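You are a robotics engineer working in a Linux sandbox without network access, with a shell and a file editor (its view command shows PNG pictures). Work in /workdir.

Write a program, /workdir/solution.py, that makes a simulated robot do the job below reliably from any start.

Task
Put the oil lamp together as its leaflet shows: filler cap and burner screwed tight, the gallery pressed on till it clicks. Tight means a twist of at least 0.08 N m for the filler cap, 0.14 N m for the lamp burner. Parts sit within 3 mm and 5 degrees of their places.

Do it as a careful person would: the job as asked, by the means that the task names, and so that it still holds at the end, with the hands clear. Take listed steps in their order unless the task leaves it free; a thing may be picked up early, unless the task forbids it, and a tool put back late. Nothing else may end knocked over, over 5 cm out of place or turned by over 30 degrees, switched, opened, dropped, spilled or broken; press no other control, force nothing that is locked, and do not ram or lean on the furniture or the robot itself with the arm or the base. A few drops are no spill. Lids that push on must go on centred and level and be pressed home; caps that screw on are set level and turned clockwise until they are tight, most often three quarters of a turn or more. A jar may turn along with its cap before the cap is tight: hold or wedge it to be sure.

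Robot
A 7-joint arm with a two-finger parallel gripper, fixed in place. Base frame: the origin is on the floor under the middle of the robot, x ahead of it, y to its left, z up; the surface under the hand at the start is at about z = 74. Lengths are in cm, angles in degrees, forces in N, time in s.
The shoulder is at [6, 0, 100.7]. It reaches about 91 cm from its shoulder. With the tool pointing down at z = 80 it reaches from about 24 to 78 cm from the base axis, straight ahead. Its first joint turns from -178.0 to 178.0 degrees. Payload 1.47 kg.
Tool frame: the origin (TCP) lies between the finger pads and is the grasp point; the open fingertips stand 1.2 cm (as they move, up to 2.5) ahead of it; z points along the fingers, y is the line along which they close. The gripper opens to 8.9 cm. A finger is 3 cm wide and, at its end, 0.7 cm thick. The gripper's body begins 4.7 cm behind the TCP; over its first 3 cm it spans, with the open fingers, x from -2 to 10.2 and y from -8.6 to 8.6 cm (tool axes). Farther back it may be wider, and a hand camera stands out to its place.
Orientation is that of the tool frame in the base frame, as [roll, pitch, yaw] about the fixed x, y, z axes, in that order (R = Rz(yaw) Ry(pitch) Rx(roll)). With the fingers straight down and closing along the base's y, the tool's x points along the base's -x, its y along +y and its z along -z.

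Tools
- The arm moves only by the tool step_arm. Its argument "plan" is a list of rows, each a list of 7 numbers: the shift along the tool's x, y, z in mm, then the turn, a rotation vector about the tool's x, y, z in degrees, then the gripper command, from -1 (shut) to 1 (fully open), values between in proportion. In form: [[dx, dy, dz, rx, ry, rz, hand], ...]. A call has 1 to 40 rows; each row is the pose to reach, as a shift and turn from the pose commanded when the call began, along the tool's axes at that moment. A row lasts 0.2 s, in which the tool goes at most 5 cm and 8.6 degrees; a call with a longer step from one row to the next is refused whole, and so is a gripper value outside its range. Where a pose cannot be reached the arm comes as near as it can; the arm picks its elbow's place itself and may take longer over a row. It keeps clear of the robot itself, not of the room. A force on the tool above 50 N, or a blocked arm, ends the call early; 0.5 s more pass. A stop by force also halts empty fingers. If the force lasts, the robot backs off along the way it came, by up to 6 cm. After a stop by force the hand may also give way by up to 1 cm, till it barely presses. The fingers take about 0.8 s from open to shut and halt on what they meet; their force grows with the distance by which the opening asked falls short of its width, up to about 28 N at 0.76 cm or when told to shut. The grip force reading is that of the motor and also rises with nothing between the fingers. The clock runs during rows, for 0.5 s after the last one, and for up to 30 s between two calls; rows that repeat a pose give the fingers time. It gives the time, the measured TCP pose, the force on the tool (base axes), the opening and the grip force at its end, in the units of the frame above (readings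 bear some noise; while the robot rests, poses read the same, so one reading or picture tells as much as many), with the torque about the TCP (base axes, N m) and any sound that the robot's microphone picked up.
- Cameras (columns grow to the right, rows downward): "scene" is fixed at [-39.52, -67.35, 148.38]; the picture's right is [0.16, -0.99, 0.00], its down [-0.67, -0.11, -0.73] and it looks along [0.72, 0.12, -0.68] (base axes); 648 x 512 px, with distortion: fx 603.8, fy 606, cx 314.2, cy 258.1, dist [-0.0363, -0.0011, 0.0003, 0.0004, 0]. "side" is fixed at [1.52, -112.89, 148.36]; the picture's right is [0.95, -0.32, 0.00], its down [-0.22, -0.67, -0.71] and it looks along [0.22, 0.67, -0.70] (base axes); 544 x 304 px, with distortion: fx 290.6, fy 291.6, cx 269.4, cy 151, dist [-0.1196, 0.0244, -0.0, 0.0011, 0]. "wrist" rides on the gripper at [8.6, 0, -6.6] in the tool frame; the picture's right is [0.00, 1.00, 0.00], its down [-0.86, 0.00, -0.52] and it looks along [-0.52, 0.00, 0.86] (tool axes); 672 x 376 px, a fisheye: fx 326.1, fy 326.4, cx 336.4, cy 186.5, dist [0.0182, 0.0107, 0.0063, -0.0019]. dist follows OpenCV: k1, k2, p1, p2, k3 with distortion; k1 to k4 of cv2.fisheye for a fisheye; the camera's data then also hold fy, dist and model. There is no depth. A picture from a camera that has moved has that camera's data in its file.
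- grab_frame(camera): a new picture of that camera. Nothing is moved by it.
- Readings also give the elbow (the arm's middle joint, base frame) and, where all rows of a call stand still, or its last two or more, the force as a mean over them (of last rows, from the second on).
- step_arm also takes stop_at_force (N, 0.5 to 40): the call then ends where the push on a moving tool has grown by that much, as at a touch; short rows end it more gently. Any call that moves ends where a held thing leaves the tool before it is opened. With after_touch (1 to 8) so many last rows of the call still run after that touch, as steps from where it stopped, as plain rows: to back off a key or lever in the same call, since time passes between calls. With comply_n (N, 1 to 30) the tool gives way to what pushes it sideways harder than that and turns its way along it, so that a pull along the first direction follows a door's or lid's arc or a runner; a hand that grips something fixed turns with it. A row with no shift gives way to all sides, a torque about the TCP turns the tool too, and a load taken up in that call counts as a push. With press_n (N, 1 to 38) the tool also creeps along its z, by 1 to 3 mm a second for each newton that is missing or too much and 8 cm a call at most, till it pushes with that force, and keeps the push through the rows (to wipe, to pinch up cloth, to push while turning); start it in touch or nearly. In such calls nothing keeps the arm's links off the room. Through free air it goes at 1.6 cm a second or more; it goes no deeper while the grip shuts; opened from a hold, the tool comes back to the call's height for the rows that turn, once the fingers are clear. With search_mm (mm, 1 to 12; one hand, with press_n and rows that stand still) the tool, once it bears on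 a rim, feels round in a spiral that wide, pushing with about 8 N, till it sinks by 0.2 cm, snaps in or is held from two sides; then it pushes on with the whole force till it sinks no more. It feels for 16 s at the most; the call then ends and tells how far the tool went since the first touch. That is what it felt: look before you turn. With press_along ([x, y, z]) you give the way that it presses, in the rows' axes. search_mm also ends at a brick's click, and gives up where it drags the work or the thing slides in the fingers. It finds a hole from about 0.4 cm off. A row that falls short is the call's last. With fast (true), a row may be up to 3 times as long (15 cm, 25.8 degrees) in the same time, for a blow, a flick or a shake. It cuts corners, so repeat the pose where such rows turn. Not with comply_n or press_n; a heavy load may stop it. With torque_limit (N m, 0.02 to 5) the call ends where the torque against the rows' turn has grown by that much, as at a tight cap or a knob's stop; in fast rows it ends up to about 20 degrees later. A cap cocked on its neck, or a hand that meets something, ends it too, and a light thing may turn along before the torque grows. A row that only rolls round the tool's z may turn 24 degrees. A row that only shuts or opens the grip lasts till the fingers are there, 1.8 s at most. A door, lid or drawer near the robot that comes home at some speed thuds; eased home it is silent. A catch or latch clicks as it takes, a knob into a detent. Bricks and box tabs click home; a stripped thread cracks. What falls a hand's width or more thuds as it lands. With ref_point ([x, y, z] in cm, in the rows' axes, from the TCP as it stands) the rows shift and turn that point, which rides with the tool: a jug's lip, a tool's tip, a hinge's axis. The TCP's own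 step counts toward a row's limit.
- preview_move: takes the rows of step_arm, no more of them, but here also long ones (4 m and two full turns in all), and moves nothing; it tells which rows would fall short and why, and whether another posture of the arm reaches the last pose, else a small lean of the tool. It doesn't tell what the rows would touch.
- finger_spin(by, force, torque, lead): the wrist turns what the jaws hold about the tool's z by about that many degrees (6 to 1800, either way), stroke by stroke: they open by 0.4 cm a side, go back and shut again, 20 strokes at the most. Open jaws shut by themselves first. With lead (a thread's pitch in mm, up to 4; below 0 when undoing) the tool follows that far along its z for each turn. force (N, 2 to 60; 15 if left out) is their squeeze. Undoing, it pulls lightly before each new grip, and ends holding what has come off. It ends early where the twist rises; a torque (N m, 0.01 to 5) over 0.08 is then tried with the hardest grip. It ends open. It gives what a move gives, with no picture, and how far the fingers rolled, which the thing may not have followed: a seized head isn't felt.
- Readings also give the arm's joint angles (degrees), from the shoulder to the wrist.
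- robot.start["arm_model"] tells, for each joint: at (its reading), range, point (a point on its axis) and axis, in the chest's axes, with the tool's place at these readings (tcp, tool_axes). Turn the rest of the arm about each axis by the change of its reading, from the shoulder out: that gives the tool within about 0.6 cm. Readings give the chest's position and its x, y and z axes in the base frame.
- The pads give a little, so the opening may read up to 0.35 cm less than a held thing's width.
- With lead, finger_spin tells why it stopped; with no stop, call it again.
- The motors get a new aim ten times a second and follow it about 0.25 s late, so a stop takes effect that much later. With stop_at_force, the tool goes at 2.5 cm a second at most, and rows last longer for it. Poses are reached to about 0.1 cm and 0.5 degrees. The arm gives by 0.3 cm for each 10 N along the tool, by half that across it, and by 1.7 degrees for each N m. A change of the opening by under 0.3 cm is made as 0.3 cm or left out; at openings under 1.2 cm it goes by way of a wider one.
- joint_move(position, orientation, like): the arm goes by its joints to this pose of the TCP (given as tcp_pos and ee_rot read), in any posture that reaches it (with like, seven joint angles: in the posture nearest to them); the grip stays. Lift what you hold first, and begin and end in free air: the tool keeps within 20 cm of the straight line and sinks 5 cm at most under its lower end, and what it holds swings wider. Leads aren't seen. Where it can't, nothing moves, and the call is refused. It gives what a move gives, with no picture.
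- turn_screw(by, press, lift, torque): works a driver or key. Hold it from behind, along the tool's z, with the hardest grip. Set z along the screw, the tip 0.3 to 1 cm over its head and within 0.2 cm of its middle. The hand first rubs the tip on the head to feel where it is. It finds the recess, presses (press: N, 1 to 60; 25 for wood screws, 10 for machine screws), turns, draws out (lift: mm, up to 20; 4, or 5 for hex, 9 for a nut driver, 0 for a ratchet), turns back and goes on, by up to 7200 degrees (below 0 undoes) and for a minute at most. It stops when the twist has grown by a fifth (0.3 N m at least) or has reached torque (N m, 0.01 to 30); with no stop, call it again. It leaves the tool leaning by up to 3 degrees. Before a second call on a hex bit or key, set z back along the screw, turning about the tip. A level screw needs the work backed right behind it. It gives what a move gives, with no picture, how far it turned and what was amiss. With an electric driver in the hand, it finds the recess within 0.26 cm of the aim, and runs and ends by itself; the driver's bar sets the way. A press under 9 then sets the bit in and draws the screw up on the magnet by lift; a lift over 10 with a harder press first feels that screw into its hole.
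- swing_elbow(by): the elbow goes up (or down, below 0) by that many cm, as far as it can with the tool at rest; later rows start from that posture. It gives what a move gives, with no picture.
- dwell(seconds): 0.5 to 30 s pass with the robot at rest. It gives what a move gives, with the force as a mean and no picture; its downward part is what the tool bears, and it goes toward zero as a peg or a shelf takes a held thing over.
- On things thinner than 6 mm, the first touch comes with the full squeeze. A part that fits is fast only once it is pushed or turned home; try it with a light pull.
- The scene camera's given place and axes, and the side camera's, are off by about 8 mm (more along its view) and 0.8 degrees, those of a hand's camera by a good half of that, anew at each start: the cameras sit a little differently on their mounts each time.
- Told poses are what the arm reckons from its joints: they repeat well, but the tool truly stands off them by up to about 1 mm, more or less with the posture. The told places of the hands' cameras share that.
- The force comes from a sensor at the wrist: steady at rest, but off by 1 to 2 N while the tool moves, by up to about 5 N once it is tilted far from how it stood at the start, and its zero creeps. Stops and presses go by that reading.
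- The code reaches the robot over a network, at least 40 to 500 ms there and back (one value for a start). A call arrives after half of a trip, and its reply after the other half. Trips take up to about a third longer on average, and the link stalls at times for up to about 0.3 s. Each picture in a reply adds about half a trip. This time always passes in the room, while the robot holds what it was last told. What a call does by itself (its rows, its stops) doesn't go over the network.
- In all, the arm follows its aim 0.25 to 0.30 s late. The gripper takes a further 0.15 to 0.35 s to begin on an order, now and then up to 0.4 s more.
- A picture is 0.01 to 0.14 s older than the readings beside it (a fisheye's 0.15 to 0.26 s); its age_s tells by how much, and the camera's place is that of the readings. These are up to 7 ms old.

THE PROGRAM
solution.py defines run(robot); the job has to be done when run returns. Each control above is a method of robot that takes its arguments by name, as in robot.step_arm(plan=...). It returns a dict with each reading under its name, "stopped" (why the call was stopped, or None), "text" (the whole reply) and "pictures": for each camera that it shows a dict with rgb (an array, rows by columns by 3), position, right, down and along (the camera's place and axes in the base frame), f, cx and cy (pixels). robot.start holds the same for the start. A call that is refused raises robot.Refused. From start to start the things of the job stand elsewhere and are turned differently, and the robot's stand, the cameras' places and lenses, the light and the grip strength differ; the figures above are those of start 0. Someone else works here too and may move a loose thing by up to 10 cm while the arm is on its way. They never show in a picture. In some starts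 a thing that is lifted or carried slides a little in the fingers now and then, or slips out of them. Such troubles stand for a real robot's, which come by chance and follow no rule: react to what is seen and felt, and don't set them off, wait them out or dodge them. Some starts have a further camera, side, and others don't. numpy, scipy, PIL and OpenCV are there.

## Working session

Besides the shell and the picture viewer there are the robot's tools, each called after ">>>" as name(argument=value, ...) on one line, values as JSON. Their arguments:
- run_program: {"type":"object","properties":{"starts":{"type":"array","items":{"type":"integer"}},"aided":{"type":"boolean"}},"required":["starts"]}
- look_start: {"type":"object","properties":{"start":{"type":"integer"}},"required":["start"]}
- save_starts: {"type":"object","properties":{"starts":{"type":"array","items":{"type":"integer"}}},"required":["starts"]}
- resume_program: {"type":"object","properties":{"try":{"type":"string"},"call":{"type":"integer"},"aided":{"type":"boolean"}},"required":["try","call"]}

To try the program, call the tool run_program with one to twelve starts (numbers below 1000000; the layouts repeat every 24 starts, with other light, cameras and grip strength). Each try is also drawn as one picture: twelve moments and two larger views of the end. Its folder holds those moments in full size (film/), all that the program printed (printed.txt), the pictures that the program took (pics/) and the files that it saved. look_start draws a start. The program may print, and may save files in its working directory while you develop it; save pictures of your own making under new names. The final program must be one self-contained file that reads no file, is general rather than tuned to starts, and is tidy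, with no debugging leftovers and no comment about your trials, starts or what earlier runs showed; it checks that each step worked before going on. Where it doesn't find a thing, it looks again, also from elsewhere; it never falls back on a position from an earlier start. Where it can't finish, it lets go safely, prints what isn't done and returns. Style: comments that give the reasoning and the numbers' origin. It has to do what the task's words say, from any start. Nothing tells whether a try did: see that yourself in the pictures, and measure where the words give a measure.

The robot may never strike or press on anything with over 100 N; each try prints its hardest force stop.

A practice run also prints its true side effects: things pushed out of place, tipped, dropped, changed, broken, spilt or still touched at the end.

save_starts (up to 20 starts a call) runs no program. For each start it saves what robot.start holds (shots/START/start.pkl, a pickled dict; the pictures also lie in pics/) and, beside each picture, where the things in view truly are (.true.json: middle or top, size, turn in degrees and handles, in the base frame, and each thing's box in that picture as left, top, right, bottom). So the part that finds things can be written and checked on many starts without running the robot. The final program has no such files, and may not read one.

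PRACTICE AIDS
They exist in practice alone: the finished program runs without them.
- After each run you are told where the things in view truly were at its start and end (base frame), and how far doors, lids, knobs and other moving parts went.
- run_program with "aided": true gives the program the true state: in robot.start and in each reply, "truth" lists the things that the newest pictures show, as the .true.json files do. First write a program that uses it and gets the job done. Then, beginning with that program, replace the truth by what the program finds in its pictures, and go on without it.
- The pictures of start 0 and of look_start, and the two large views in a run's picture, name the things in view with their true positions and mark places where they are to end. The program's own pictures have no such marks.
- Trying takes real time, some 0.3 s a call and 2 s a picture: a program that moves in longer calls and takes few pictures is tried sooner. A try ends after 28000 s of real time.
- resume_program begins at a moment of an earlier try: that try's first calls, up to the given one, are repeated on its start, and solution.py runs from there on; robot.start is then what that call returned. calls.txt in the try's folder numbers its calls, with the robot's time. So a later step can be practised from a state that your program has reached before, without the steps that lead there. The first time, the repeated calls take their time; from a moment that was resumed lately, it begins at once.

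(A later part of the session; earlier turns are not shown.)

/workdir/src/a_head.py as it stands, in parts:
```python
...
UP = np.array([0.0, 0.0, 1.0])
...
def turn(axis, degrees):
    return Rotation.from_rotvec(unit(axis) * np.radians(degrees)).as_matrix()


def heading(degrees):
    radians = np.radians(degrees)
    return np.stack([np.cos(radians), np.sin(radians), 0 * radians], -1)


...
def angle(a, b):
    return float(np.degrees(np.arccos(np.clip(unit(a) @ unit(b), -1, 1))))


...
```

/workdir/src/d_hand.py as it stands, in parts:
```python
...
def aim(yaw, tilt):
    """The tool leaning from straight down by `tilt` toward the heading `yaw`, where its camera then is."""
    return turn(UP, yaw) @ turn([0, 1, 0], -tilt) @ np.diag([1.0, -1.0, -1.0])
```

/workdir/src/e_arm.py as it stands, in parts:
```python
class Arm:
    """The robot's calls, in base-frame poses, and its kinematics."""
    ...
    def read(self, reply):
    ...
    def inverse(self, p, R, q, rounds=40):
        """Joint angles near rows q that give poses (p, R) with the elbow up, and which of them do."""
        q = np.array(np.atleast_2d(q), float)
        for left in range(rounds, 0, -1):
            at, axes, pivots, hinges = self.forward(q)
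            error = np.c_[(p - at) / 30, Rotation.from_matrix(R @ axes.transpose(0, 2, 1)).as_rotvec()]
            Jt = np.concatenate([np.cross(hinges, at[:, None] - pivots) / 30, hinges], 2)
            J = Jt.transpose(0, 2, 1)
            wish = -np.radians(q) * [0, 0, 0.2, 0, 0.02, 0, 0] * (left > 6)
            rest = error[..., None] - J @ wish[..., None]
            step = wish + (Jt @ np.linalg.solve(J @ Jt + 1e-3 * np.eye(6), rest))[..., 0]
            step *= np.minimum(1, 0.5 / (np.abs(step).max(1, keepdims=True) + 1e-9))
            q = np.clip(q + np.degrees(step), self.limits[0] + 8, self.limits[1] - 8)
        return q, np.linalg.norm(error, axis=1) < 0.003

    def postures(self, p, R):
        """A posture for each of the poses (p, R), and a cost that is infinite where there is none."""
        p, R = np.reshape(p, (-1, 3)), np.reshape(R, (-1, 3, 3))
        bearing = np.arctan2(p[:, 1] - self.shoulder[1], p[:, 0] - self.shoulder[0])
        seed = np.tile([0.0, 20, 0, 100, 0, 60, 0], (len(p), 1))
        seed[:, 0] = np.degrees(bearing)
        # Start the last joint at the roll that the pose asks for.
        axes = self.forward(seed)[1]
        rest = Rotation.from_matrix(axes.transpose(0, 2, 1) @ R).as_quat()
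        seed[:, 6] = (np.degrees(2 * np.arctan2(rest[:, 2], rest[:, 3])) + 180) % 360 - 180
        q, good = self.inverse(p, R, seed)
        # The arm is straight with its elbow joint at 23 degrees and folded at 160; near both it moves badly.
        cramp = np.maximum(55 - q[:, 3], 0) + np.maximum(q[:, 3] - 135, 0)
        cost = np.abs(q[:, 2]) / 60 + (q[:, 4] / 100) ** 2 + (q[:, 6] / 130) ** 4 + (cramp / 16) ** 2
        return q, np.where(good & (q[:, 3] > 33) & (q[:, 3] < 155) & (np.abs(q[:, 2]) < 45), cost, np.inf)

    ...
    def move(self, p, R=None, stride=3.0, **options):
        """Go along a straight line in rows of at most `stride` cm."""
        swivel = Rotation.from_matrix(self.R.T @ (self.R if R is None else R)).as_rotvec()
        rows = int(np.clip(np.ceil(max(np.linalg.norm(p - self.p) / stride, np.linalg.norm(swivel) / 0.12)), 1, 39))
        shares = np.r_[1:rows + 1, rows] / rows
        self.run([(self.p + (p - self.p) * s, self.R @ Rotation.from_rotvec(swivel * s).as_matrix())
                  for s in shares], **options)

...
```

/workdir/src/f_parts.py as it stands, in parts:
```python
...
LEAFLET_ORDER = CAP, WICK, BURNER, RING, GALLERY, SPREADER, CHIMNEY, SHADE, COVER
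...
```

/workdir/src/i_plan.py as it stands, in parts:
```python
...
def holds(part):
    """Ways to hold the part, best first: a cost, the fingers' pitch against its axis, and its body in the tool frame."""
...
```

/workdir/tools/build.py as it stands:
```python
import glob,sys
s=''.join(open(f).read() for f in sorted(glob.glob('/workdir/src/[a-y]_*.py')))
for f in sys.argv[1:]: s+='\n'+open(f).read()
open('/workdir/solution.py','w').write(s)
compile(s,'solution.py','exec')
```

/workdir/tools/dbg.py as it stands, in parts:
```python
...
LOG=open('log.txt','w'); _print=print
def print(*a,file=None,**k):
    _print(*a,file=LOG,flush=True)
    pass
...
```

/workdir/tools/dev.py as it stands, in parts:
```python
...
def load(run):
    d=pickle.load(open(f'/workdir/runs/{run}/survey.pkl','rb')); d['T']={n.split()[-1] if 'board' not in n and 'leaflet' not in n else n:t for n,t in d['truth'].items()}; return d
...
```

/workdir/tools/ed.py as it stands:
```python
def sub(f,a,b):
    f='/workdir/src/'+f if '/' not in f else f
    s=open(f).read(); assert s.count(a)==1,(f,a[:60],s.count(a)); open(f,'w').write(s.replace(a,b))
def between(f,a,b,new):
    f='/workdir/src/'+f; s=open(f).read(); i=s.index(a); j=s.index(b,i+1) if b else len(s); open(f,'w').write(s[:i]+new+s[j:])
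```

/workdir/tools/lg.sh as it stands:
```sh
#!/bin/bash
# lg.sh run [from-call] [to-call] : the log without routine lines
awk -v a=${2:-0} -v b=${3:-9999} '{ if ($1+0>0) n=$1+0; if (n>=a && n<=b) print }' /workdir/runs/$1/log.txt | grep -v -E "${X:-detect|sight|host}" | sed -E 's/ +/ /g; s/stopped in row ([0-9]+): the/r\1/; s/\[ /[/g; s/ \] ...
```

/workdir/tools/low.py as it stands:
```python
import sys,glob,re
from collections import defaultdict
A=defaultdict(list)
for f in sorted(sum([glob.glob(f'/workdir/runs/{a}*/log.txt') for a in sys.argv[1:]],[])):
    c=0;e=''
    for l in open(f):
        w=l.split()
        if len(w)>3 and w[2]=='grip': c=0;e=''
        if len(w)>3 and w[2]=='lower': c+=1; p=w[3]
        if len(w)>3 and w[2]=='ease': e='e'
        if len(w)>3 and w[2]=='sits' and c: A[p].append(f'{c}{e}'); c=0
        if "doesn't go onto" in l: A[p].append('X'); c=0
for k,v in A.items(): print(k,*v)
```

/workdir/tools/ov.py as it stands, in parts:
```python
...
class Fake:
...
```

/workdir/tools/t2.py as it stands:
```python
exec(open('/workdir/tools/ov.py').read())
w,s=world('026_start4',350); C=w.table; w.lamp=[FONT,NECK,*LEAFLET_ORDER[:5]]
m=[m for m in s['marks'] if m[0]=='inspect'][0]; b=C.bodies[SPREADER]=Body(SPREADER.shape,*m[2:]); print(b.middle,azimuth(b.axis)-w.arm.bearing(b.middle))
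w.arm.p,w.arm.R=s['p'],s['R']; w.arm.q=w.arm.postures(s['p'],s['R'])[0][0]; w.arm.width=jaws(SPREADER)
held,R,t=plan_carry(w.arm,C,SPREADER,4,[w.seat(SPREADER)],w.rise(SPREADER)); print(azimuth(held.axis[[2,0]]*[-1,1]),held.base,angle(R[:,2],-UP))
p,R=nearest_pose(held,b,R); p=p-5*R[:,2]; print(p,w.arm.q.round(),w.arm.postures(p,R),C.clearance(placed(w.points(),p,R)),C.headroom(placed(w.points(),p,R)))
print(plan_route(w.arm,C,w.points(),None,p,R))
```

```bash
cd /workdir; cat > tools/t6.py <<'E'
exec(open('/workdir/tools/ov.py').read())
a=Arm(Fake(0)); g=np.random.default_rng(0); N=3000
be=g.uniform(-70,30,N); r=g.uniform(45,80,N); p=a.shoulder*[1,1,0]+heading(be)*r[:,None]+UP*g.uniform(76,110,N)[:,None]
R=np.array([aim(b+y,t)@turn(UP,k) for b,y,t,k in zip(be,g.uniform(-180,180,N),g.uniform(0,72,N),g.choice([0,0,180],N))])
q,c=a.postures(p,R); ok=np.isfinite(c); print(ok.sum(),(np.abs(q[ok,2])>15).sum(),(c<2).sum())
E
python3 tools/t6.py; python3 - <<'E'
import sys; sys.path.insert(0,'/workdir/tools')
from ed import *
sub('e_arm.py',"""        seed[:, 0] = np.degrees(bearing)
""","""        seed[:, 0] = np.degrees(bearing)
        seed[:, 5] -= np.degrees(np.arctan2((R[:, :, 2] * heading(seed[:, 0])).sum(1), -R[:, 2, 2]))
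""")
sub('e_arm.py',"[0.0, 20, 0, 100, 0, 60, 0]","[0.0, 30, 0, 100, 0, 65, 0]")
sub('e_arm.py',"# Start the last joint at the roll that the pose asks for.","# The wrist starts at the lean, and the last joint at the roll, that the pose asks for.")
E
python3 tools/t6.py; sed -i 's/\[0, 0, 0.2, 0, 0.02, 0, 0\]/[0, 0, 0.5, 0, 0.03, 0, 0]/' src/e_arm.py; python3 tools/t6.py; python3 tools/t2.py | tail -3 | cut -c1-250
```

```text
1825 45 1658
1741 67 1618
1752 19 1638
       [ 0.918,  0.   , -0.397]]), array([-19.041,  43.189,   0.013, 116.174,  51.641, -52.425, -17.534])), (array([ 56.964, -37.625,  79.894]), array([[ 0.189, -0.88 ,  0.436],
       [-0.35 , -0.475, -0.807],
       [ 0.918,  0.   , -0.397]]), array([-19.857,  53.104,   0.167, 112.436,  47.493, -56.358, -11.672]))]
```

```bash
cd /workdir; cp src/e_arm.py /tmp/e.py; for f in 0 0.5; do for s in "20, 0, 100, 0, 60" "30, 0, 100, 0, 75"; do sed "s/seed\[:, 5\] -= /seed[:, 5] -= $f * /; s/30, 0, 100, 0, 65/$s/" /tmp/e.py > src/e_arm.py; echo $f $s $(python3 tools/t6.py) $(python3 tools/t2.py | sed -n 3p | cut -c60-170); done; done; cp /tmp/e.py src/e_arm.py
```

```text
0 20, 0, 100, 0, 60 1823 17 1665 1.] (array([[-18.891, 53.078, -0.963, 112.586, 47.572, -55.845, -10.913]]), array([0.242])) 2.18775907400011
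0 30, 0, 100, 0, 75 1821 16 1660 1.] (array([[-14.713, 45.383, -6.056, 113.248, 55.926, -39.145, -18.223]]), array([0.414])) 3.46842172817687
0.5 20, 0, 100, 0, 60 1808 21 1665 1.] (array([[-19.721, 53.1 , 0.008, 112.457, 47.504, -56.286, -11.565]]), array([0.226])) 2.18775907400011
0.5 30, 0, 100, 0, 75 1811 20 1668 1.] (array([[-19.68 , 53.099, -0.04 , 112.463, 47.508, -56.264, -11.533]]), array([0.226])) 2.18775907400011
```

```bash
cd /workdir; python3 - <<'E'
import sys; sys.path.insert(0,'/workdir/tools')
from ed import *
sub('e_arm.py',"""        seed[:, 5] -= np.degrees(np.arctan2((R[:, :, 2] * heading(seed[:, 0])).sum(1), -R[:, 2, 2]))
""","")
sub('e_arm.py',"[0.0, 30, 0, 100, 0, 65, 0]","[0.0, 20, 0, 100, 0, 60, 0]")
sub('e_arm.py',"# The wrist starts at the lean, and the last joint at the roll, that the pose asks for.","# Start the last joint at the roll that the pose asks for.")
E
cat > tools/t2.py <<'E'
exec(open('/workdir/tools/ov.py').read())
for p in LEAFLET_ORDER:
    t=time.time(); H=holds(p); print(p.name,len(H),round(time.time()-t),[(round(float(c),1),pi) for c,pi,h in H[:1]],H[0][2].base,sorted({pi for _,pi,_ in H if pi>=0})[:1],max(pi for _,pi,_ in H))
E
python3 tools/t2.py; python3 tools/build.py tools/dbg.py
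```

```text
filler cap 1379 0 [(0.7, 0)] [0.    0.    1.597] [0] 150
wick 1431 0 [(0.5, 0)] [0.    0.    3.764] [0] 150
burner 833 0 [(0.5, 0)] [0.    0.    4.431] [0] 130
shade ring 18 1 [(2.7, 0)] [0.    6.77  3.689] [0] 60
gallery 1403 0 [(0.7, 0)] [0.    0.    2.623] [0] 150
flame spreader 1270 0 [(1.2, 0)] [0.    0.    3.435] [0] 150
chimney 1159 0 [(0.5, 0)] [ 0.    0.   14.21] [0] 140
shade 409 0 [(0.8, 0)] [0.    0.    9.023] [0] 100
dust cover 168 0 [(1.2, 0)] [0.    0.    3.796] [0] 100
```

>>> run_program(starts=[0,4,7,17,18,22], aided=true)

```text
start 0: the program ran to its end; ended at 1198 s after 694 calls; force stops 0; side effects: none; picture: runs/027_start0/film.png
truly, at the start (base frame, cm): lamp font middle [40.2, -46.8, 80.8], turned -34.0 degrees; tube wick middle [45.9, -22.8, 75.1], turned -125.0 degrees; shade ring middle [68.7, -25.3, 75.9], turned -124.0 degrees; flame spreader middle [65.4, -36.7, 76.7], turned -100.0 degrees; lamp chimney middle [5.1, -50.5, 76.5], turned 70.0 degrees; lamp shade middle [26.5, -74.7, 79.5], turned -84.0 degrees; dust cover middle [24.2, -56.3, 76.4], turned -75.0 degrees; filler cap middle [62.5, -16.0, 75.9], turned 90.0 degrees; lamp burner middle [52.4, -29.9, 77.3], turned 43.0 degrees; chimney gallery middle [57.6, -34.7, 76.5], turned -124.0 degrees; shade board middle [24.4, -66.8, 74.5], turned -135.0 degrees
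truly, at the end (base frame, cm): lamp font middle [40.3, -46.8, 80.8], turned -32.0 degrees; tube wick middle [40.3, -46.8, 85.8], turned -17.0 degrees; shade ring middle [40.4, -46.7, 85.1], turned -152.0 degrees; flame spreader middle [40.3, -46.8, 87.7], turned -127.0 degrees; lamp chimney middle [40.3, -46.7, 93.3], turned 143.0 degrees; lamp shade middle [40.4, -46.7, 89.6], turned -157.0 degrees; dust cover middle [64.7, -36.1, 76.3], turned -172.0 degrees; filler cap middle [44.3, -49.3, 83.1], turned 79.0 degrees; lamp burner middle [40.3, -46.8, 85.0], turned 29.0 degrees; chimney gallery middle [40.3, -46.8, 86.1], turned -137.0 degrees; burner board middle [61.9, -27.4, 75.3], turned -124.0 degrees; treat puzzle leaflet middle [79.1, -50.8, 87.3], turned -135.0 degrees

start 4: the program ran to its end; ended at 728 s after 454 calls; force stops 0; side effects: none; picture: runs/027_start4/film.png
truly, at the start (base frame, cm): lamp font middle [39.6, -51.0, 80.8], turned -47.0 degrees; tube wick middle [59.3, -29.9, 77.0], turned 53.0 degrees; shade ring middle [74.2, -33.5, 75.9], turned -104.0 degrees; flame spreader middle [60.2, -43.6, 75.8], turned -10.0 degrees; lamp chimney middle [20.3, -61.5, 82.2], turned 38.0 degrees; lamp shade middle [27.5, -78.0, 79.5], turned -133.0 degrees; dust cover middle [16.2, -68.2, 76.4], turned -36.0 degrees; filler cap middle [58.9, -21.4, 75.9], turned -42.0 degrees; lamp burner middle [51.6, -34.0, 77.3], turned -137.0 degrees; chimney gallery middle [58.0, -38.6, 76.5], turned -129.0 degrees
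truly, at the end (base frame, cm): lamp font middle [39.6, -50.9, 80.8], turned -46.0 degrees; tube wick middle [39.7, -50.9, 85.8], turned 15.0 degrees; shade ring middle [39.7, -50.9, 85.1], turned -88.0 degrees; flame spreader middle [39.7, -50.9, 87.7], turned -61.0 degrees; lamp chimney middle [39.7, -50.9, 93.3], turned 69.0 degrees; lamp shade middle [39.7, -50.9, 89.6], turned -115.0 degrees; dust cover middle [39.7, -51.0, 101.2], turned -20.0 degrees; lamp burner middle [39.6, -50.9, 85.0], turned -139.0 degrees; chimney gallery middle [39.6, -50.9, 86.1], turned -139.0 degrees; shade board middle [24.3, -72.9, 74.5], turned -126.0 degrees; burner board middle [62.5, -35.3, 75.3], turned -137.0 degrees

start 7: the program ran to its end; ended at 959 s after 639 calls; force stops 0; side effects: none; picture: runs/027_start7/film.png
truly, at the start (base frame, cm): lamp font middle [32.9, -51.0, 80.8], turned 128.0 degrees; tube wick middle [49.0, -25.6, 77.0], turned -39.0 degrees; shade ring middle [67.0, -32.7, 75.9], turned -20.0 degrees; flame spreader middle [55.1, -25.9, 76.7], turned -91.0 degrees; lamp chimney middle [1.6, -76.4, 82.2], turned 71.0 degrees; lamp shade middle [29.0, -72.7, 79.5], turned 159.0 degrees; dust cover middle [11.9, -59.2, 75.9], turned -65.0 degrees; filler cap middle [50.3, -34.8, 75.9], turned 85.0 degrees; lamp burner middle [42.5, -30.4, 77.1], turned -88.0 degrees; chimney gallery middle [52.3, -45.0, 76.5], turned 101.0 degrees; burner board middle [54.4, -38.3, 75.3], turned -134.0 degrees
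truly, at the end (base frame, cm): lamp font middle [32.8, -50.9, 80.8], turned 128.0 degrees; tube wick middle [32.9, -50.9, 85.8], turned -77.0 degrees; shade ring middle [32.8, -50.9, 85.1], turned -45.0 degrees; flame spreader middle [32.9, -50.9, 87.7], turned -129.0 degrees; lamp chimney middle [32.8, -50.9, 93.3], turned 105.0 degrees; lamp shade middle [32.9, -51.0, 89.6], turned -109.0 degrees; dust cover middle [32.9, -50.9, 101.2], turned 12.0 degrees; filler cap middle [29.9, -47.2, 83.1], turned 77.0 degrees; lamp burner middle [32.8, -50.9, 85.0], turned -133.0 degrees; chimney gallery middle [32.8, -50.9, 86.1], turned 74.0 degrees; burner board middle [54.4, -38.3, 75.3], turned -134.0 degrees; shade board middle [17.3, -73.9, 74.5], turned -135.0 degrees

start 17: the program ran to its end; ended at 703 s after 432 calls; force stops 0; side effects: none; picture: runs/027_start17/film.png
truly, at the start (base frame, cm): lamp font middle [64.4, -6.0, 80.8], turned -99.0 degrees; tube wick middle [52.8, 22.4, 77.0], turned -94.0 degrees; shade ring middle [70.1, 23.9, 75.9], turned 110.0 degrees; flame spreader middle [69.9, 12.1, 76.7], turned 102.0 degrees; lamp chimney middle [62.1, -43.1, 82.2], turned -3.0 degrees; lamp shade middle [71.9, -31.1, 79.5], turned -114.0 degrees; dust cover middle [52.4, -37.1, 76.4], turned -150.0 degrees; filler cap middle [50.8, 35.7, 75.1], turned -157.0 degrees; lamp burner middle [54.4, 12.7, 77.3], turned -95.0 degrees; chimney gallery middle [63.3, 10.4, 76.5], turned -95.0 degrees
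truly, at the end (base frame, cm): lamp font middle [64.4, -6.1, 80.8], turned -100.0 degrees; tube wick middle [64.4, -6.1, 85.8], turned -130.0 degrees; shade ring middle [64.4, -6.1, 85.1], turned 98.0 degrees; flame spreader middle [64.4, -6.1, 87.7], turned 82.0 degrees; lamp chimney middle [64.5, -6.1, 93.3], turned 40.0 degrees; lamp shade middle [64.5, -6.1, 89.6], turned -82.0 degrees; dust cover middle [64.5, -6.2, 101.2], turned -127.0 degrees; filler cap middle [63.6, -10.7, 83.1], turned 139.0 degrees; lamp burner middle [64.4, -6.1, 85.0], turned -111.0 degrees; chimney gallery middle [64.4, -6.1, 86.1], turned -80.0 degrees; burner board middle [63.4, 19.0, 75.3], turned -95.0 degrees; shade board middle [63.0, -33.7, 74.5], turned -109.0 degrees; oil lamp leaflet middle [91.9, -30.0, 87.3], turned -90.0 degrees

start 18: the program ran to its end; ended at 312 s after 198 calls; force stops 0; side effects: none; picture: runs/027_start18/film.png
truly, at the start (base frame, cm): lamp font middle [43.9, -59.5, 80.8], turned 136.0 degrees; tube wick middle [58.0, -22.6, 77.0], turned 114.0 degrees; shade ring middle [68.5, -32.7, 75.9], turned 110.0 degrees; flame spreader middle [60.1, -48.1, 76.7], turned -6.0 degrees; lamp chimney middle [5.9, -67.3, 82.2], turned -159.0 degrees; lamp shade middle [18.1, -79.0, 79.5], turned -26.0 degrees; dust cover middle [11.7, -61.6, 76.4], turned 40.0 degrees; filler cap middle [52.4, -15.7, 74.9], turned -120.0 degrees; lamp burner middle [40.7, -30.4, 77.1], turned 79.0 degrees; chimney gallery middle [50.6, -41.3, 76.5], turned -135.0 degrees; burner board middle [56.2, -35.0, 75.3], turned -135.0 degrees; shade board middle [17.5, -71.6, 74.5], turned -139.0 degrees
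truly, at the end (base frame, cm): lamp font middle [43.9, -59.5, 80.8], turned 136.0 degrees; tube wick middle [58.0, -22.6, 77.0], turned 114.0 degrees; shade ring middle [68.5, -32.7, 75.9], turned 110.0 degrees; flame spreader middle [60.1, -48.1, 76.7], turned -6.0 degrees; lamp chimney middle [5.9, -67.3, 82.2], turned -159.0 degrees; lamp shade middle [18.1, -79.0, 79.5], turned -26.0 degrees; dust cover middle [11.7, -61.6, 76.4], turned 40.0 degrees; filler cap middle [40.6, -56.2, 83.4], turned -27.0 degrees; lamp burner middle [40.7, -30.4, 77.1], turned 79.0 degrees; chimney gallery middle [50.6, -41.3, 76.5], turned -135.0 degrees; burner board middle [56.2, -35.0, 75.3], turned -135.0 degrees; treat puzzle leaflet middle [75.6, -54.3, 87.3], turned -135.0 degrees; oil lamp leaflet middle [41.6, -87.5, 87.3], turned -134.0 degrees

start 22: the program ran to its end; ended at 788 s after 425 calls; force stops 0; side effects: none; picture: runs/027_start22/film.png
truly, at the start (base frame, cm): lamp font middle [68.7, -4.3, 80.8], turned 65.0 degrees; tube wick middle [58.2, 21.5, 77.0], turned 4.0 degrees; shade ring middle [63.0, 33.8, 75.9], turned 151.0 degrees; flame spreader middle [73.0, 14.9, 76.7], turned -66.0 degrees; lamp chimney middle [57.6, -41.1, 82.2], turned 58.0 degrees; lamp shade middle [71.6, -35.8, 79.5], turned 70.0 degrees; dust cover middle [53.2, -28.4, 76.4], turned 36.0 degrees; filler cap middle [48.7, 20.1, 74.9], turned -130.0 degrees; lamp burner middle [56.6, 12.5, 77.3], turned -90.0 degrees; chimney gallery middle [65.6, 11.1, 76.5], turned -90.0 degrees
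truly, at the end (base frame, cm): lamp font middle [68.7, -4.2, 80.8], turned 66.0 degrees; tube wick middle [68.7, -4.2, 85.8], turned -25.0 degrees; shade ring middle [68.7, -4.2, 85.1], turned 104.0 degrees; flame spreader middle [68.8, -4.3, 87.7], turned -72.0 degrees; lamp chimney middle [68.7, -4.2, 93.3], turned 131.0 degrees; lamp shade middle [68.8, -4.2, 89.6], turned 105.0 degrees; dust cover middle [68.8, -4.2, 101.2], turned 61.0 degrees; filler cap middle [70.7, 0.1, 83.1], turned -71.0 degrees; lamp burner middle [68.7, -4.2, 85.0], turned -113.0 degrees; chimney gallery middle [68.7, -4.2, 86.1], turned -72.0 degrees; burner board middle [65.1, 19.6, 75.3], turned -90.0 degrees; treat puzzle leaflet middle [91.9, 20.0, 87.3], turned -90.0 degrees; shade board middle [64.0, -29.6, 74.5], turned -96.0 degrees; oil lamp leaflet middle [91.9, -30.0, 87.3], turned -90.0 degrees
```

```bash
cd /workdir; cat > tools/tr.py <<'E'
# tr.py run-prefix [context] : trouble lines of each log, with the lines before them
import sys,glob,re
n=int(sys.argv[2]) if len(sys.argv)>2 else 1
for f in sorted(glob.glob(f'/workdir/runs/{sys.argv[1]}*/log.txt')):
    L=[re.sub(r' +',' ',l.strip()).replace('[ ','[').replace(' ]',']') for l in open(f)]; L=[l for l in L if not re.match(r'\d+ \d+s (host|sight|inch|detect|font)',l)]
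    print('==',f.split('/')[-2],L[-1][4:]); last=-1
    for i,l in enumerate(L[:-1]):
        if not re.match(r'\d+ \d+s ',l) and l not in('heard snap','[]'):
            for j in range(max(i-n,last+1),i+1):
                if L[j]!='heard snap': print('  ',L[j][:125])
            last=i
E
python3 tools/tr.py 027; python3 tools/low.py 027
```

```text
== 027_start0 694 calls 151 pics 1412 s real 166 cpu
   253 461s grip gallery 5.08
   stopped 254 stopped in row 5: the held thing left the tool; the commanded pose is now the measured one
   gallery: it slipped out of the fingers
   328 581s press gallery 38 [0.17 0.17 -0.46] [0.5 -2.3 37.4]
   gallery: it doesn't click
   429 751s hover chimney e[0.07 -0.07 -0.04] tilt 95/95 0.08
   chimney: it is no longer where it was seen
   503 866s sits chimney e[0.01 -0.05 0.25] tilt 0/0 0.03 [0. 0.06 0.23] 0.21
   chimney: it doesn't sit in its place
   568 997s plan cover True 0.00 [0. 0. 3.8] 0.00
   dust cover: no free way for the hand
   633 1104s lower cover e[-0.05 -0.01 -0.01] tilt 1/1 -0.56 [0.2 0.2 0.]
   heard thud
   636 1108s sits cover e[9.73 -6.88 26.41] tilt 0/133 0.01 [0.03 -0.05 1.46] 0.16
   dust cover: it doesn't sit in its place
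   694 1198s inspect cover e[0.01 -0.11 0.03] tilt 133/133 0.37
   dust cover: the hand can't get at it
   ['dust cover']
== 027_start17 432 calls 74 pics 927 s real 132 cpu
== 027_start18 198 calls 51 pics 442 s real 83 cpu
   116 207s sits cap e[-0.08 -0.03 0.23] tilt 0/0 0.12 [0.02 0.02 0.18] 0.19
   filler cap: it doesn't sit in its place
   filler cap: it isn't to be seen
   filler cap: it isn't to be seen
   ['filler cap', 'wick', 'burner', 'shade ring', 'gallery', 'flame spreader', 'chimney', 'shade', 'dust cover']
== 027_start22 425 calls 77 pics 1023 s real 158 cpu
== 027_start4 453 calls 82 pics 881 s real 108 cpu
   135 222s hover wick e[0.01 0.13 -0.02] tilt 0/0 0.00
   wick: it is no longer where it was seen
   361 567s held spreader e[0.05 0.02 0.01] tilt 76/78 T[0.01 -0.05 -0.] 0.33 [-0.02 -0.04 -0.04] 1.11
   jm [-26.17 35.11 -3.32 107.6 -32.97 -11.27 56.82] [-26.5 34.8 -0.2 109.4 -16.8 -11.6 41.1] None
== 027_start7 638 calls 132 pics 1243 s real 155 cpu
   229 338s lower burner e[-0.03 0.05 -0.01] tilt 0/1 3.27 [0. -0.6 0.] stopped in row 3: the force on
   burner: it doesn't go onto its place
   409 607s press gallery 38 [0.18 0.05 -0.53] [-0.3 0.9 37.5]
   gallery: it doesn't click
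   532 784s sits chimney e[0.09 0.19 -0.31] tilt 0/0 0.04 [0.04 -0.06 -0.33] 0.37
   chimney: it doesn't sit in its place
cap 1 1 1 1 1 1
wick 4 1 3 2e 1
burner 1e 3e 1 2 X 2
ring 1 1 1 1 1
gallery 1 3 1 1 2
spreader 2 1 3 1 3
chimney 1 1 1 1 4
shade 1 1 1 1 1
cover 1 1 1 1 1
```

```bash
cd /workdir; export W=118; X="detect|sight|host|held|font" tools/lg.sh 027_start0 308 385 | cut -c1-90; X="detect|sight|host|held|font" tools/lg.sh 027_start7 395 465 | cut -c1-90; X="detect|host|font e" tools/lg.sh 027_start0 615 636;  X="detect|sight|host" tools/lg.sh 027_start7 168 229 | grep -E "lower|hover" | cut -c1-75
```

```text
313 552s lower gallery e[-0. 0.03 -0.03] tilt 0/0 -0.02 [0.3 0.3 -0.5] r12 force o
316 555s sits gallery e[-0.04 0.06 -0.13] tilt 0/0 0.29 [0. 0. -0.13] 0.21
322 566s press gallery 10 [0.02 -0.03 0.03] [-1. 1. 9.5] 
323 568s press gallery 16 [0.01 -0.02 0.01] [-1.3 1.8 15.5] 
324 571s press gallery 22 [0.14 0.15 -0.12] [0.6 2.1 19.6] 
325 574s press gallery 27 [0.15 0.15 -0.16] [-0.8 -0.3 27.5] 
326 576s press gallery 31 [0.27 0.25 -0.48] [0.4 0.9 29.3] 
327 579s press gallery 35 [0.3 0.3 -0.26] [0.2 2. 36.] 
328 581s press gallery 38 [0.17 0.17 -0.46] [0.5 -2.3 37.4] 
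gallery: it doesn't click
378 658s press gallery 10 [0.07 -0.02 0.01] [0. 0.4 9.1] 
379 660s press gallery 16 [0.03 -0.05 -0.01] [-0.6 0.8 15.1] 
380 662s press gallery 22 [0.02 -0.05 -0.05] [-0.8 0.9 21.4] 
381 664s press gallery 27 [0.08 -0.04 -0.01] [-0.5 1.3 26.3] 
 heard snap
382 666s press gallery 31 [0.05 0. -0.13] [-0.1 2.2 30.3] snap
397 585s sits gallery e[-0.05 0.1 -0.13] tilt 0/0 0.30 [0.02 0.01 -0.13] 0.19
403 594s press gallery 10 [0.05 -0.04 0.02] [-0.5 1.1 10.5] 
404 596s press gallery 16 [0.08 -0.06 -0.07] [-0.3 1.2 14.6] 
405 599s press gallery 22 [0.38 0.11 -0.41] [2. 3.5 19.7] 
406 602s press gallery 27 [0.18 0.05 -0.49] [-1.1 2.2 26.8] 
407 604s press gallery 31 [0.19 0.06 -0.46] [-0.7 0.8 30.5] 
408 606s press gallery 35 [0.22 0.08 -0.49] [-0.7 1.8 35.6] 
409 607s press gallery 38 [0.18 0.05 -0.53] [-0.3 0.9 37.5] 
gallery: it doesn't click
459 673s press gallery 10 [0.01 -0.04 0.02] [-0.9 1.5 9.2] 
460 675s press gallery 16 [-0. -0.06 -0.01] [-1.5 2. 15.7] 
461 677s press gallery 22 [-0. -0.06 -0.03] [-1. 1.4 21.4] 
 heard snap
462 680s press gallery 27 [-0. -0.01 -0.11] [-0.8 -0.2 26.2] snap
619 1083s hover cover e[0. 0.01 -0.] tilt 0/0 0.34
622 1089s grip cover 1.39
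624 1090s held cover e[0.05 -0.04 -0.03] tilt 0/0 T[0.02 -0.04 0.06] 0.26 [0. 0.01 0.01] 0.27
628 1097s held cover e[-0.04 0. -0.04] tilt 0/0 T[-0.06 0.02 0.01] 0.24 [-0.05 0.02 -0.04] 0.54
631 1100s held cover e[-0.04 0.01 -0.] tilt 1/1 T[-0.03 0.01 -0.03] 0.19 [-0.01 0.01 -0.01] 0.78
633 1104s lower cover e[-0.05 -0.01 -0.01] tilt 1/1 -0.56 [0.2 0.2 0.] 
 heard thud
636 1108s sits cover e[9.73 -6.88 26.41] tilt 0/133 0.01 [0.03 -0.05 1.46] 0.16
dust cover: it doesn't sit in its place
177 288s lower burner e[-0.01 0.06 -0.04] tilt 0/3 3.14 [0. -0.1 -1.1] r4 f
181 292s lower burner e[0.01 0.06 -0.05] tilt 0/2 3.13 [-0.1 -0.1 -1.2] r4 
185 296s lower burner e[-0.06 0.08 -0.02] tilt 0/1 2.96 [-0.4 -0.4 0.] r5 f
189 299s lower burner e[0. 0.12 -0.1] tilt 0/1 3.18 [-0.4 -0.2 -0.4] r4 for
193 303s lower burner e[-0.03 0.06 -0.] tilt 0/2 3.18 [-0.1 -0.1 -1.2] r4 f
197 307s lower burner e[-0.05 0.07 -0.08] tilt 0/2 3.20 [0. -0.6 -0.8] r4 f
201 311s lower burner e[-0.04 0.09 -0.03] tilt 0/1 3.15 [0.1 -0.1 -1.1] r4 
205 315s lower burner e[-0.01 0.07 0.] tilt 0/0 2.99 [-0.3 -0.1 0.] r5 forc
209 319s lower burner e[-0.05 0.08 0.] tilt 0/1 3.28 [0. -0.3 -0.2] r3 forc
213 323s lower burner e[-0.07 0.08 -0.01] tilt 0/2 3.17 [-0.1 -0.2 -1.1] r4
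217 327s lower burner e[-0.03 0.1 -0.09] tilt 0/0 3.29 [0.3 -0.5 -0.2] r3 f
221 331s lower burner e[-0.02 0.02 -0.03] tilt 0/2 3.25 [0.1 -0.5 0.] r3 fo
225 335s lower burner e[-0.01 0.05 -0.04] tilt 0/1 3.24 [-0.2 0.1 -1.2] r4 
229 338s lower burner e[-0.03 0.05 -0.01] tilt 0/1 3.27 [0. -0.6 0.] r3 for
```

```bash
cd /workdir; export W=118; X="detect|held|cover" tools/lg.sh 027_start0 545 636 | grep -E "font|host" | cut -c1-95; grep -h "sits chim\|sits shade\|sits cover\|sits spre\|sits cap" runs/027*/log.txt | awk '{print $4,$(NF-5),$(NF-4)}' | grep -o -E "^[a-z]+|0\.[0-9][0-9] \[" | tr -d '[\n' ; echo; X=held tools/lg.sh 027_start18 116 200 | grep -E "font|cap" | cut -c1-100; export OMP_NUM_THREADS=1; N=440 python3 tools/ov.py 027_start7:175:3.6 027_start7:532:9 027_start0:631:8
```

```text
560 980s sight font e[-0.02 -0.04 -0.02] tilt 0/0 0.23 [0. -0.04 0.]
560 980s host ring e[-0.1 -0.02 0.01] tilt 0/0 0.34 [-0.01 -0.01 0.]
563 990s sight font e[0.03 -0.01 -0.02] tilt 0/0 0.12 [0.04 0.03 0.]
568 997s sight font e[-0.01 -0.02 -0.02] tilt 0/0 0.16 [0. 0.02 -0.]
568 997s host ring e[-0.09 -0.01 0.01] tilt 0/0 0.23 [0. -0.01 -0.]
613 1066s font font e[34.12 3.85 -0.03] tilt 0/0 yaw -32.0 0.04 -33.80 -0.04 [0.22 0.33 -0.21 -
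628 1097s sight font e[34.59 4.68 -0.03] tilt 0/0 0.06 [0.47 0.83 -0.]
631 1100s sight font e[33.35 3.8 -0.03] tilt 0/0 0.03 [-0.76 -0.05 0.]
636 1108s sight font e[33.29 4.37 -0.03] tilt 0/0 0.04 [-0.83 0.52 0.]
capcapspreader0.27 chimneyshade0.33 cover0.01 capcapspreader0.25 chimneyshadecovercapcap0.32 capspreader0.26 chimneyshade0.33 covercap0.17 cap0.24 spreader0.29 chimney0.22 shade0.33 covercapcap0.28 spreader0.28 chimney0.04 shade0.32 cover
116 207s sight font e[0.04 0.01 -0.03] tilt 0/0 0.31 [-0.03 -0. -0.]
116 207s sits cap e[-0.08 -0.03 0.23] tilt 0/0 0.12 [0.02 0.02 0.18] 0.19
filler cap: it doesn't sit in its place
157 257s font font e[0.09 -0.03 -0.02] tilt 0/0 yaw 136.0 0.36 147.39 0.09 [-0.26 -0.19 0.38 -0. -0.
157 257s detect cap e[1.71 26.36 -7.07] tilt 30/0 0.16
filler cap: it isn't to be seen
198 312s font font e[0.11 -0.04 -0.02] tilt 0/0 yaw 136.0 0.36 152.99 0.07 [-0.26 -0.19 0.38 -0. -0.
198 312s detect cap e[3. 28.06 -7.62] tilt 89/0 0.16
filler cap: it isn't to be seen
['filler cap', 'wick', 'burner', 'shade ring', 'gallery', 'flame spreader', 'chimney', 'shade', 'dus
027_start7:175:3.6 cam heading -60 tilt 11
027_start7:532:9 cam heading -60 tilt 19
027_start0:631:8 cam heading -30 tilt 41
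```

View /workdir/v/a.png

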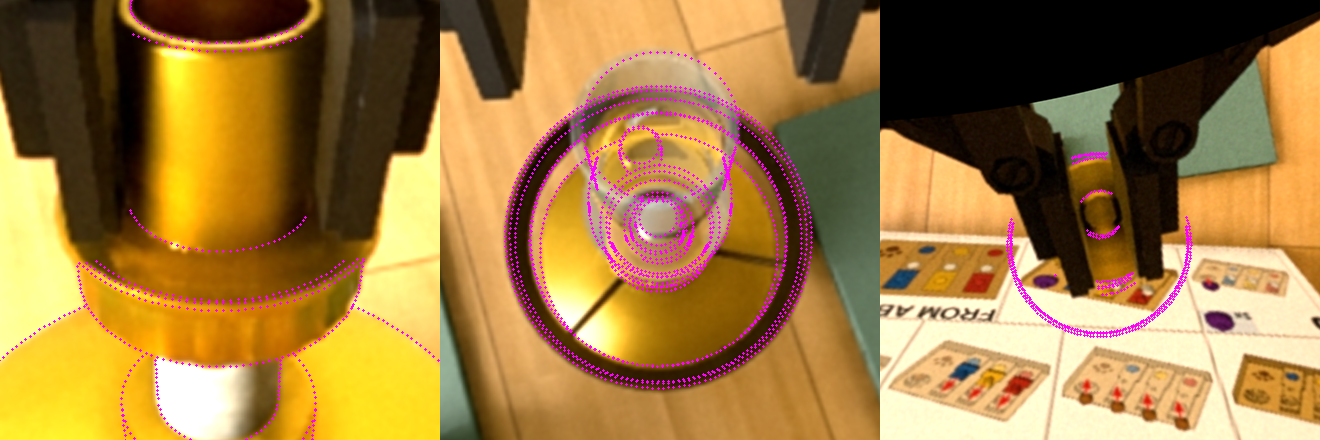

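```bash
cd /workdir; cat > tools/x6.py <<'E'
import pickle
np.set_printoptions(precision=2,suppress=True,linewidth=170)
def debug(*a): pass
def mkarm(robot,n):
    st=robot.start; robot.start=pickle.load(open(f'/workdir/shots/{n}/start.pkl','rb')); a=Arm(robot); robot.start=st; a.read(st); return a
def run(robot):
    a=mkarm(robot,7); rd=a.read; last={}; LOG=open('log.txt','w')
    def read(d): last.update(d); rd(d)
    a.read=read; p0,R0=a.p,a.R
    def say(t):
        T={x['name']:x for x in last.get('truth') or []}
        print(t,a.p-p0,round(angle(a.R[:,2],R0[:,2]),1),a.force,[(*T[k]['centre'],T[k]['tilt']) for k in NAMES if k in T],a.stopped[:60],a.heard,last['clock'],file=LOG,flush=True)
    go(a,say,p0,R0,last)
E
cat > tools/x7.py <<'E'
NAMES=['lamp burner','tube wick']
def go(a,say,p0,R0,last):
    a.opening=0; al=(a.R.T@-UP).tolist()
    def back(d=(0,0)):
        a.move(np.r_[a.p[:2],p0[2]+0.7],stride=1.); a.move(p0+[*d,0.7],R0); a.move(p0+[*d,-0.3],stride=0.3,stop_at_force=2.5); say('touch')
    a.run([(a.p,a.R)]*12,press_n=4,comply_n=1,press_along=al); say('ease')
    back(); a.run([(a.p,a.R)]*12,press_n=7,comply_n=1,press_along=al); say('ease7')
    for d in (0,0),(.15,0),(-.15,0),(0,.15),(0,-.15):
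        back(d); a.run([(a.p,a.R)]*3,press_n=5,search_mm=3,press_along=al); say('search')
    print(last['text'][:400],file=open('t.txt','w'))
E
python3 tools/build.py tools/x6.py tools/x7.py
```

```text
(no output)
```

>>> resume_program(try="027_start7", call=177, aided=true)

```text
start 7: the program ran to its end; ended at 357 s after 25 calls; force stops 0; side effects: lamp burner is still touched; picture: runs/028_start7/film.png
truly, at the start (base frame, cm): lamp font middle [32.9, -51.0, 80.8], turned 128.0 degrees; tube wick middle [49.0, -25.6, 77.0], turned -39.0 degrees; shade ring middle [67.0, -32.7, 75.9], turned -20.0 degrees; flame spreader middle [55.1, -25.9, 76.7], turned -91.0 degrees; lamp chimney middle [1.6, -76.4, 82.2], turned 71.0 degrees; lamp shade middle [29.0, -72.7, 79.5], turned 159.0 degrees; dust cover middle [11.9, -59.2, 75.9], turned -65.0 degrees; filler cap middle [50.3, -34.8, 75.9], turned 85.0 degrees; lamp burner middle [42.5, -30.4, 77.1], turned -88.0 degrees; chimney gallery middle [52.3, -45.0, 76.5], turned 101.0 degrees; burner board middle [54.4, -38.3, 75.3], turned -134.0 degrees
truly, at the end (base frame, cm): lamp font middle [32.6, -50.5, 80.8], turned 128.0 degrees; tube wick middle [32.6, -50.5, 85.8], turned -82.0 degrees; shade ring middle [67.0, -32.7, 75.9], turned -20.0 degrees; flame spreader middle [55.1, -25.9, 76.7], turned -91.0 degrees; lamp chimney middle [1.6, -76.4, 82.2], turned 71.0 degrees; lamp shade middle [29.0, -72.7, 79.5], turned 159.0 degrees; dust cover middle [11.9, -59.2, 75.9], turned -65.0 degrees; filler cap middle [29.7, -46.8, 83.1], turned 77.0 degrees; lamp burner middle [32.7, -50.7, 88.3], turned -98.0 degrees; chimney gallery middle [52.3, -45.0, 76.5], turned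 101.0 degrees; burner board middle [54.4, -38.3, 75.3], turned -134.0 degrees; shade board middle [17.3, -73.9, 74.5], turned -135.0 degrees; treat puzzle leaflet middle [72.0, -57.9, 87.3], turned -135.0 degrees; oil lamp leaflet middle [36.7, -93.2, 87.3], turned -135.0 degrees
```

```bash
cd /workdir; sed -E 's/ +/ /g; s/stopped in row//' runs/028_start7/log.txt | cut -c1-200
```

```text
ease [-0.04 -0.02 -0.22] 0.6 [-0.1 -0.2 3.3] [(32.9, -51.0, 88.6, 3), (32.9, -50.9, 85.8, 1)] 290.6
touch [ 0.06 -0.05 -0.39] 0.1 [-0.1 0.1 -1. ] [(33.0, -51.1, 88.4, 4), (32.9, -51.0, 85.8, 0)] 294.4
ease7 [-0.09 0.1 -3.2 ] 0.2 [-2.5 3.7 2.7] [(32.8, -51.0, 85.6, 0), (32.9, -51.0, 85.8, 0)] 297.4
touch [ 0.11 -0.18 0.77] 0.2 [-0.5 0. -1.5] [(33.0, -51.1, 89.5, 11), (32.7, -50.5, 85.8, 0)]  3: the force on the tool changed by as much a 301.4
search [-0.25 0.15 -0.61] 1.2 [ 0.1 -0.6 1.2] [(32.6, -50.7, 88.2, 15), (32.6, -50.5, 85.8, 1)]  3: it sank and bears again, or is held from t 310.4
touch [ 0.09 -0.02 -0.08] 0.1 [-0.2 -0.2 0. ] [(33.0, -50.9, 88.7, 14), (32.6, -50.4, 85.8, 0)]  5: the force on the tool changed by as much a 314.6
search [-0.19 0.17 -0.74] 0.2 [-0.1 -0.1 0.5] [(32.7, -50.7, 88.1, 15), (32.6, -50.5, 85.8, 1)]  3: it sank and bears again, or is held from t 319.2
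touch [-0.15 -0.01 -0.06] 0.2 [ 1.1 0.2 -0.7] [(32.7, -50.9, 88.8, 15), (32.6, -50.5, 85.8, 0)]  5: the force on the tool changed by as much a 323.2
search [-0.17 0.12 -0.71] 0.6 [ 0.5 0.8 -0.3] [(32.7, -50.8, 88.1, 16), (32.6, -50.6, 85.8, 0)]  3: it sank and bears again, or is held from t 327.6
touch [ 0.01 0.03 -0.08] 0.3 [ 0. -0.5 0.3] [(32.9, -50.9, 88.8, 15), (32.6, -50.5, 85.8, 0)]  5: the force on the tool changed by as much a 331.7
search [-0.02 0.06 -0.55] 1.6 [ 0.1 -0.2 0.7] [(32.9, -50.8, 88.3, 19), (32.7, -50.5, 85.8, 3)]  3: it sank and bears again, or is held from t 342.7
touch [ 0.02 -0.21 -0.16] 0.2 [ 0.4 -0.3 0.4] [(32.9, -51.1, 88.7, 18), (32.6, -50.4, 85.8, 0)]  5: the force on the tool changed by as much a 346.8
search [-0.19 0.16 -0.56] 0.7 [ 1.3 -1.1 0.8] [(32.7, -50.7, 88.3, 20), (32.6, -50.5, 85.8, 0)]  3: it sank and bears again, or is held from t 357.1
```

```bash
cd /workdir; cat > tools/x7.py <<'E'
NAMES=['lamp burner','tube wick']
def go(a,say,p0,R0,last):
    a.opening=0; al=(a.R.T@-UP).tolist()
    def back(d=(0,0)):
        a.move(np.r_[a.p[:2],p0[2]+0.7],stride=.3,comply_n=1); a.move(p0+[*d,0.7],R0); a.move(p0+[*d,-0.1],stride=0.3,stop_at_force=2.5); say('touch')
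    for d in (0,0),(.15,0),(-.15,0),(0,.15),(0,-.15):
        back(d); a.run([(a.p,a.R)]*3,press_n=3,search_mm=3,press_along=al); say('search')
E
python3 tools/build.py tools/x6.py tools/x7.py
```

```text
(no output)
```

>>> resume_program(try="027_start7", call=177, aided=true)

```text
start 7: the program ran to its end; ended at 364 s after 20 calls; force stops 0; side effects: lamp burner is still touched; picture: runs/029_start7/film.png
truly, at the start (base frame, cm): lamp font middle [32.9, -51.0, 80.8], turned 128.0 degrees; tube wick middle [49.0, -25.6, 77.0], turned -39.0 degrees; shade ring middle [67.0, -32.7, 75.9], turned -20.0 degrees; flame spreader middle [55.1, -25.9, 76.7], turned -91.0 degrees; lamp chimney middle [1.6, -76.4, 82.2], turned 71.0 degrees; lamp shade middle [29.0, -72.7, 79.5], turned 159.0 degrees; dust cover middle [11.9, -59.2, 75.9], turned -65.0 degrees; filler cap middle [50.3, -34.8, 75.9], turned 85.0 degrees; lamp burner middle [42.5, -30.4, 77.1], turned -88.0 degrees; chimney gallery middle [52.3, -45.0, 76.5], turned 101.0 degrees; burner board middle [54.4, -38.3, 75.3], turned -134.0 degrees
truly, at the end (base frame, cm): lamp font middle [32.8, -50.9, 80.8], turned 128.0 degrees; tube wick middle [32.8, -50.9, 85.8], turned -75.0 degrees; shade ring middle [67.0, -32.7, 75.9], turned -20.0 degrees; flame spreader middle [55.1, -25.9, 76.7], turned -91.0 degrees; lamp chimney middle [1.6, -76.4, 82.2], turned 71.0 degrees; lamp shade middle [29.0, -72.7, 79.5], turned 159.0 degrees; dust cover middle [11.9, -59.2, 75.9], turned -65.0 degrees; filler cap middle [29.9, -47.2, 83.1], turned 78.0 degrees; lamp burner middle [32.8, -50.9, 85.6], turned -97.0 degrees; chimney gallery middle [52.3, -45.0, 76.5],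 turned 101.0 degrees; burner board middle [54.4, -38.3, 75.3], turned -134.0 degrees; shade board middle [17.3, -73.9, 74.5], turned -135.0 degrees; treat puzzle leaflet middle [72.0, -57.9, 87.3], turned -135.0 degrees; oil lamp leaflet middle [36.7, -93.2, 87.3], turned -135.0 degrees
```

```bash
cd /workdir; sed -E 's/ +/ /g; s/stopped in row//' runs/029_start7/log.txt | cut -c1-170
```

```text
touch [ 0.03 0.03 -0.11] 0.0 [-0.1 -0.1 -1.1] [(33.0, -51.0, 88.7, 3), (32.8, -50.9, 85.8, 0)] 291.6
search [-0.08 0.08 -3.2 ] 0.1 [ 0.2 -0.6 1.1] [(32.8, -50.9, 85.6, 0), (32.9, -51.0, 85.8, 0)]  3: it sank and bears again, or is held from t 301.6
touch [ 0.16 -0.04 0.15] 0.2 [ 0. -0.4 0.2] [(33.1, -51.1, 89.0, 0), (32.9, -51.0, 85.8, 0)]  4: the force on the tool changed by as much a 307.8
search [-0.08 0.06 -3.21] 0.4 [ 0.4 -0.9 0.1] [(32.8, -50.9, 85.6, 0), (32.9, -51.0, 85.8, 0)]  3: it sank and bears again, or is held from t 316.5
touch [-0.12 -0.04 0.1 ] 0.1 [ 0.1 -0.2 -1.1] [(32.8, -51.0, 88.9, 1), (32.9, -51.0, 85.8, 0)]  4: the force on the tool changed by as much a 322.6
search [-0.09 0.06 -3.18] 0.6 [0.6 0.2 0.3] [(32.8, -50.9, 85.6, 0), (32.8, -51.0, 85.8, 0)]  3: it sank and bears again, or is held from t 331.8
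touch [0.01 0.13 0.07] 0.1 [-0.1 -0.6 -0.1] [(32.9, -50.9, 88.9, 1), (32.8, -50.9, 85.8, 0)]  4: the force on the tool changed by as much a 337.8
search [-0.08 0.08 -3.18] 0.5 [-0.8 -0.6 0. ] [(32.8, -50.9, 85.6, 0), (32.9, -50.9, 85.8, 0)]  3: it sank and bears again, or is held from t 344.9
touch [-0.03 -0.2 0.16] 0.4 [ 0.3 -0.1 0.4] [(32.9, -51.2, 89.0, 0), (32.8, -50.9, 85.8, 0)]  4: the force on the tool changed by as much a 350.9
search [-0.08 0.08 -3.17] 0.4 [ 0.5 -0.4 0.4] [(32.8, -50.9, 85.6, 0), (32.8, -50.9, 85.8, 0)]  3: it sank and bears again, or is held from t 364.1
```

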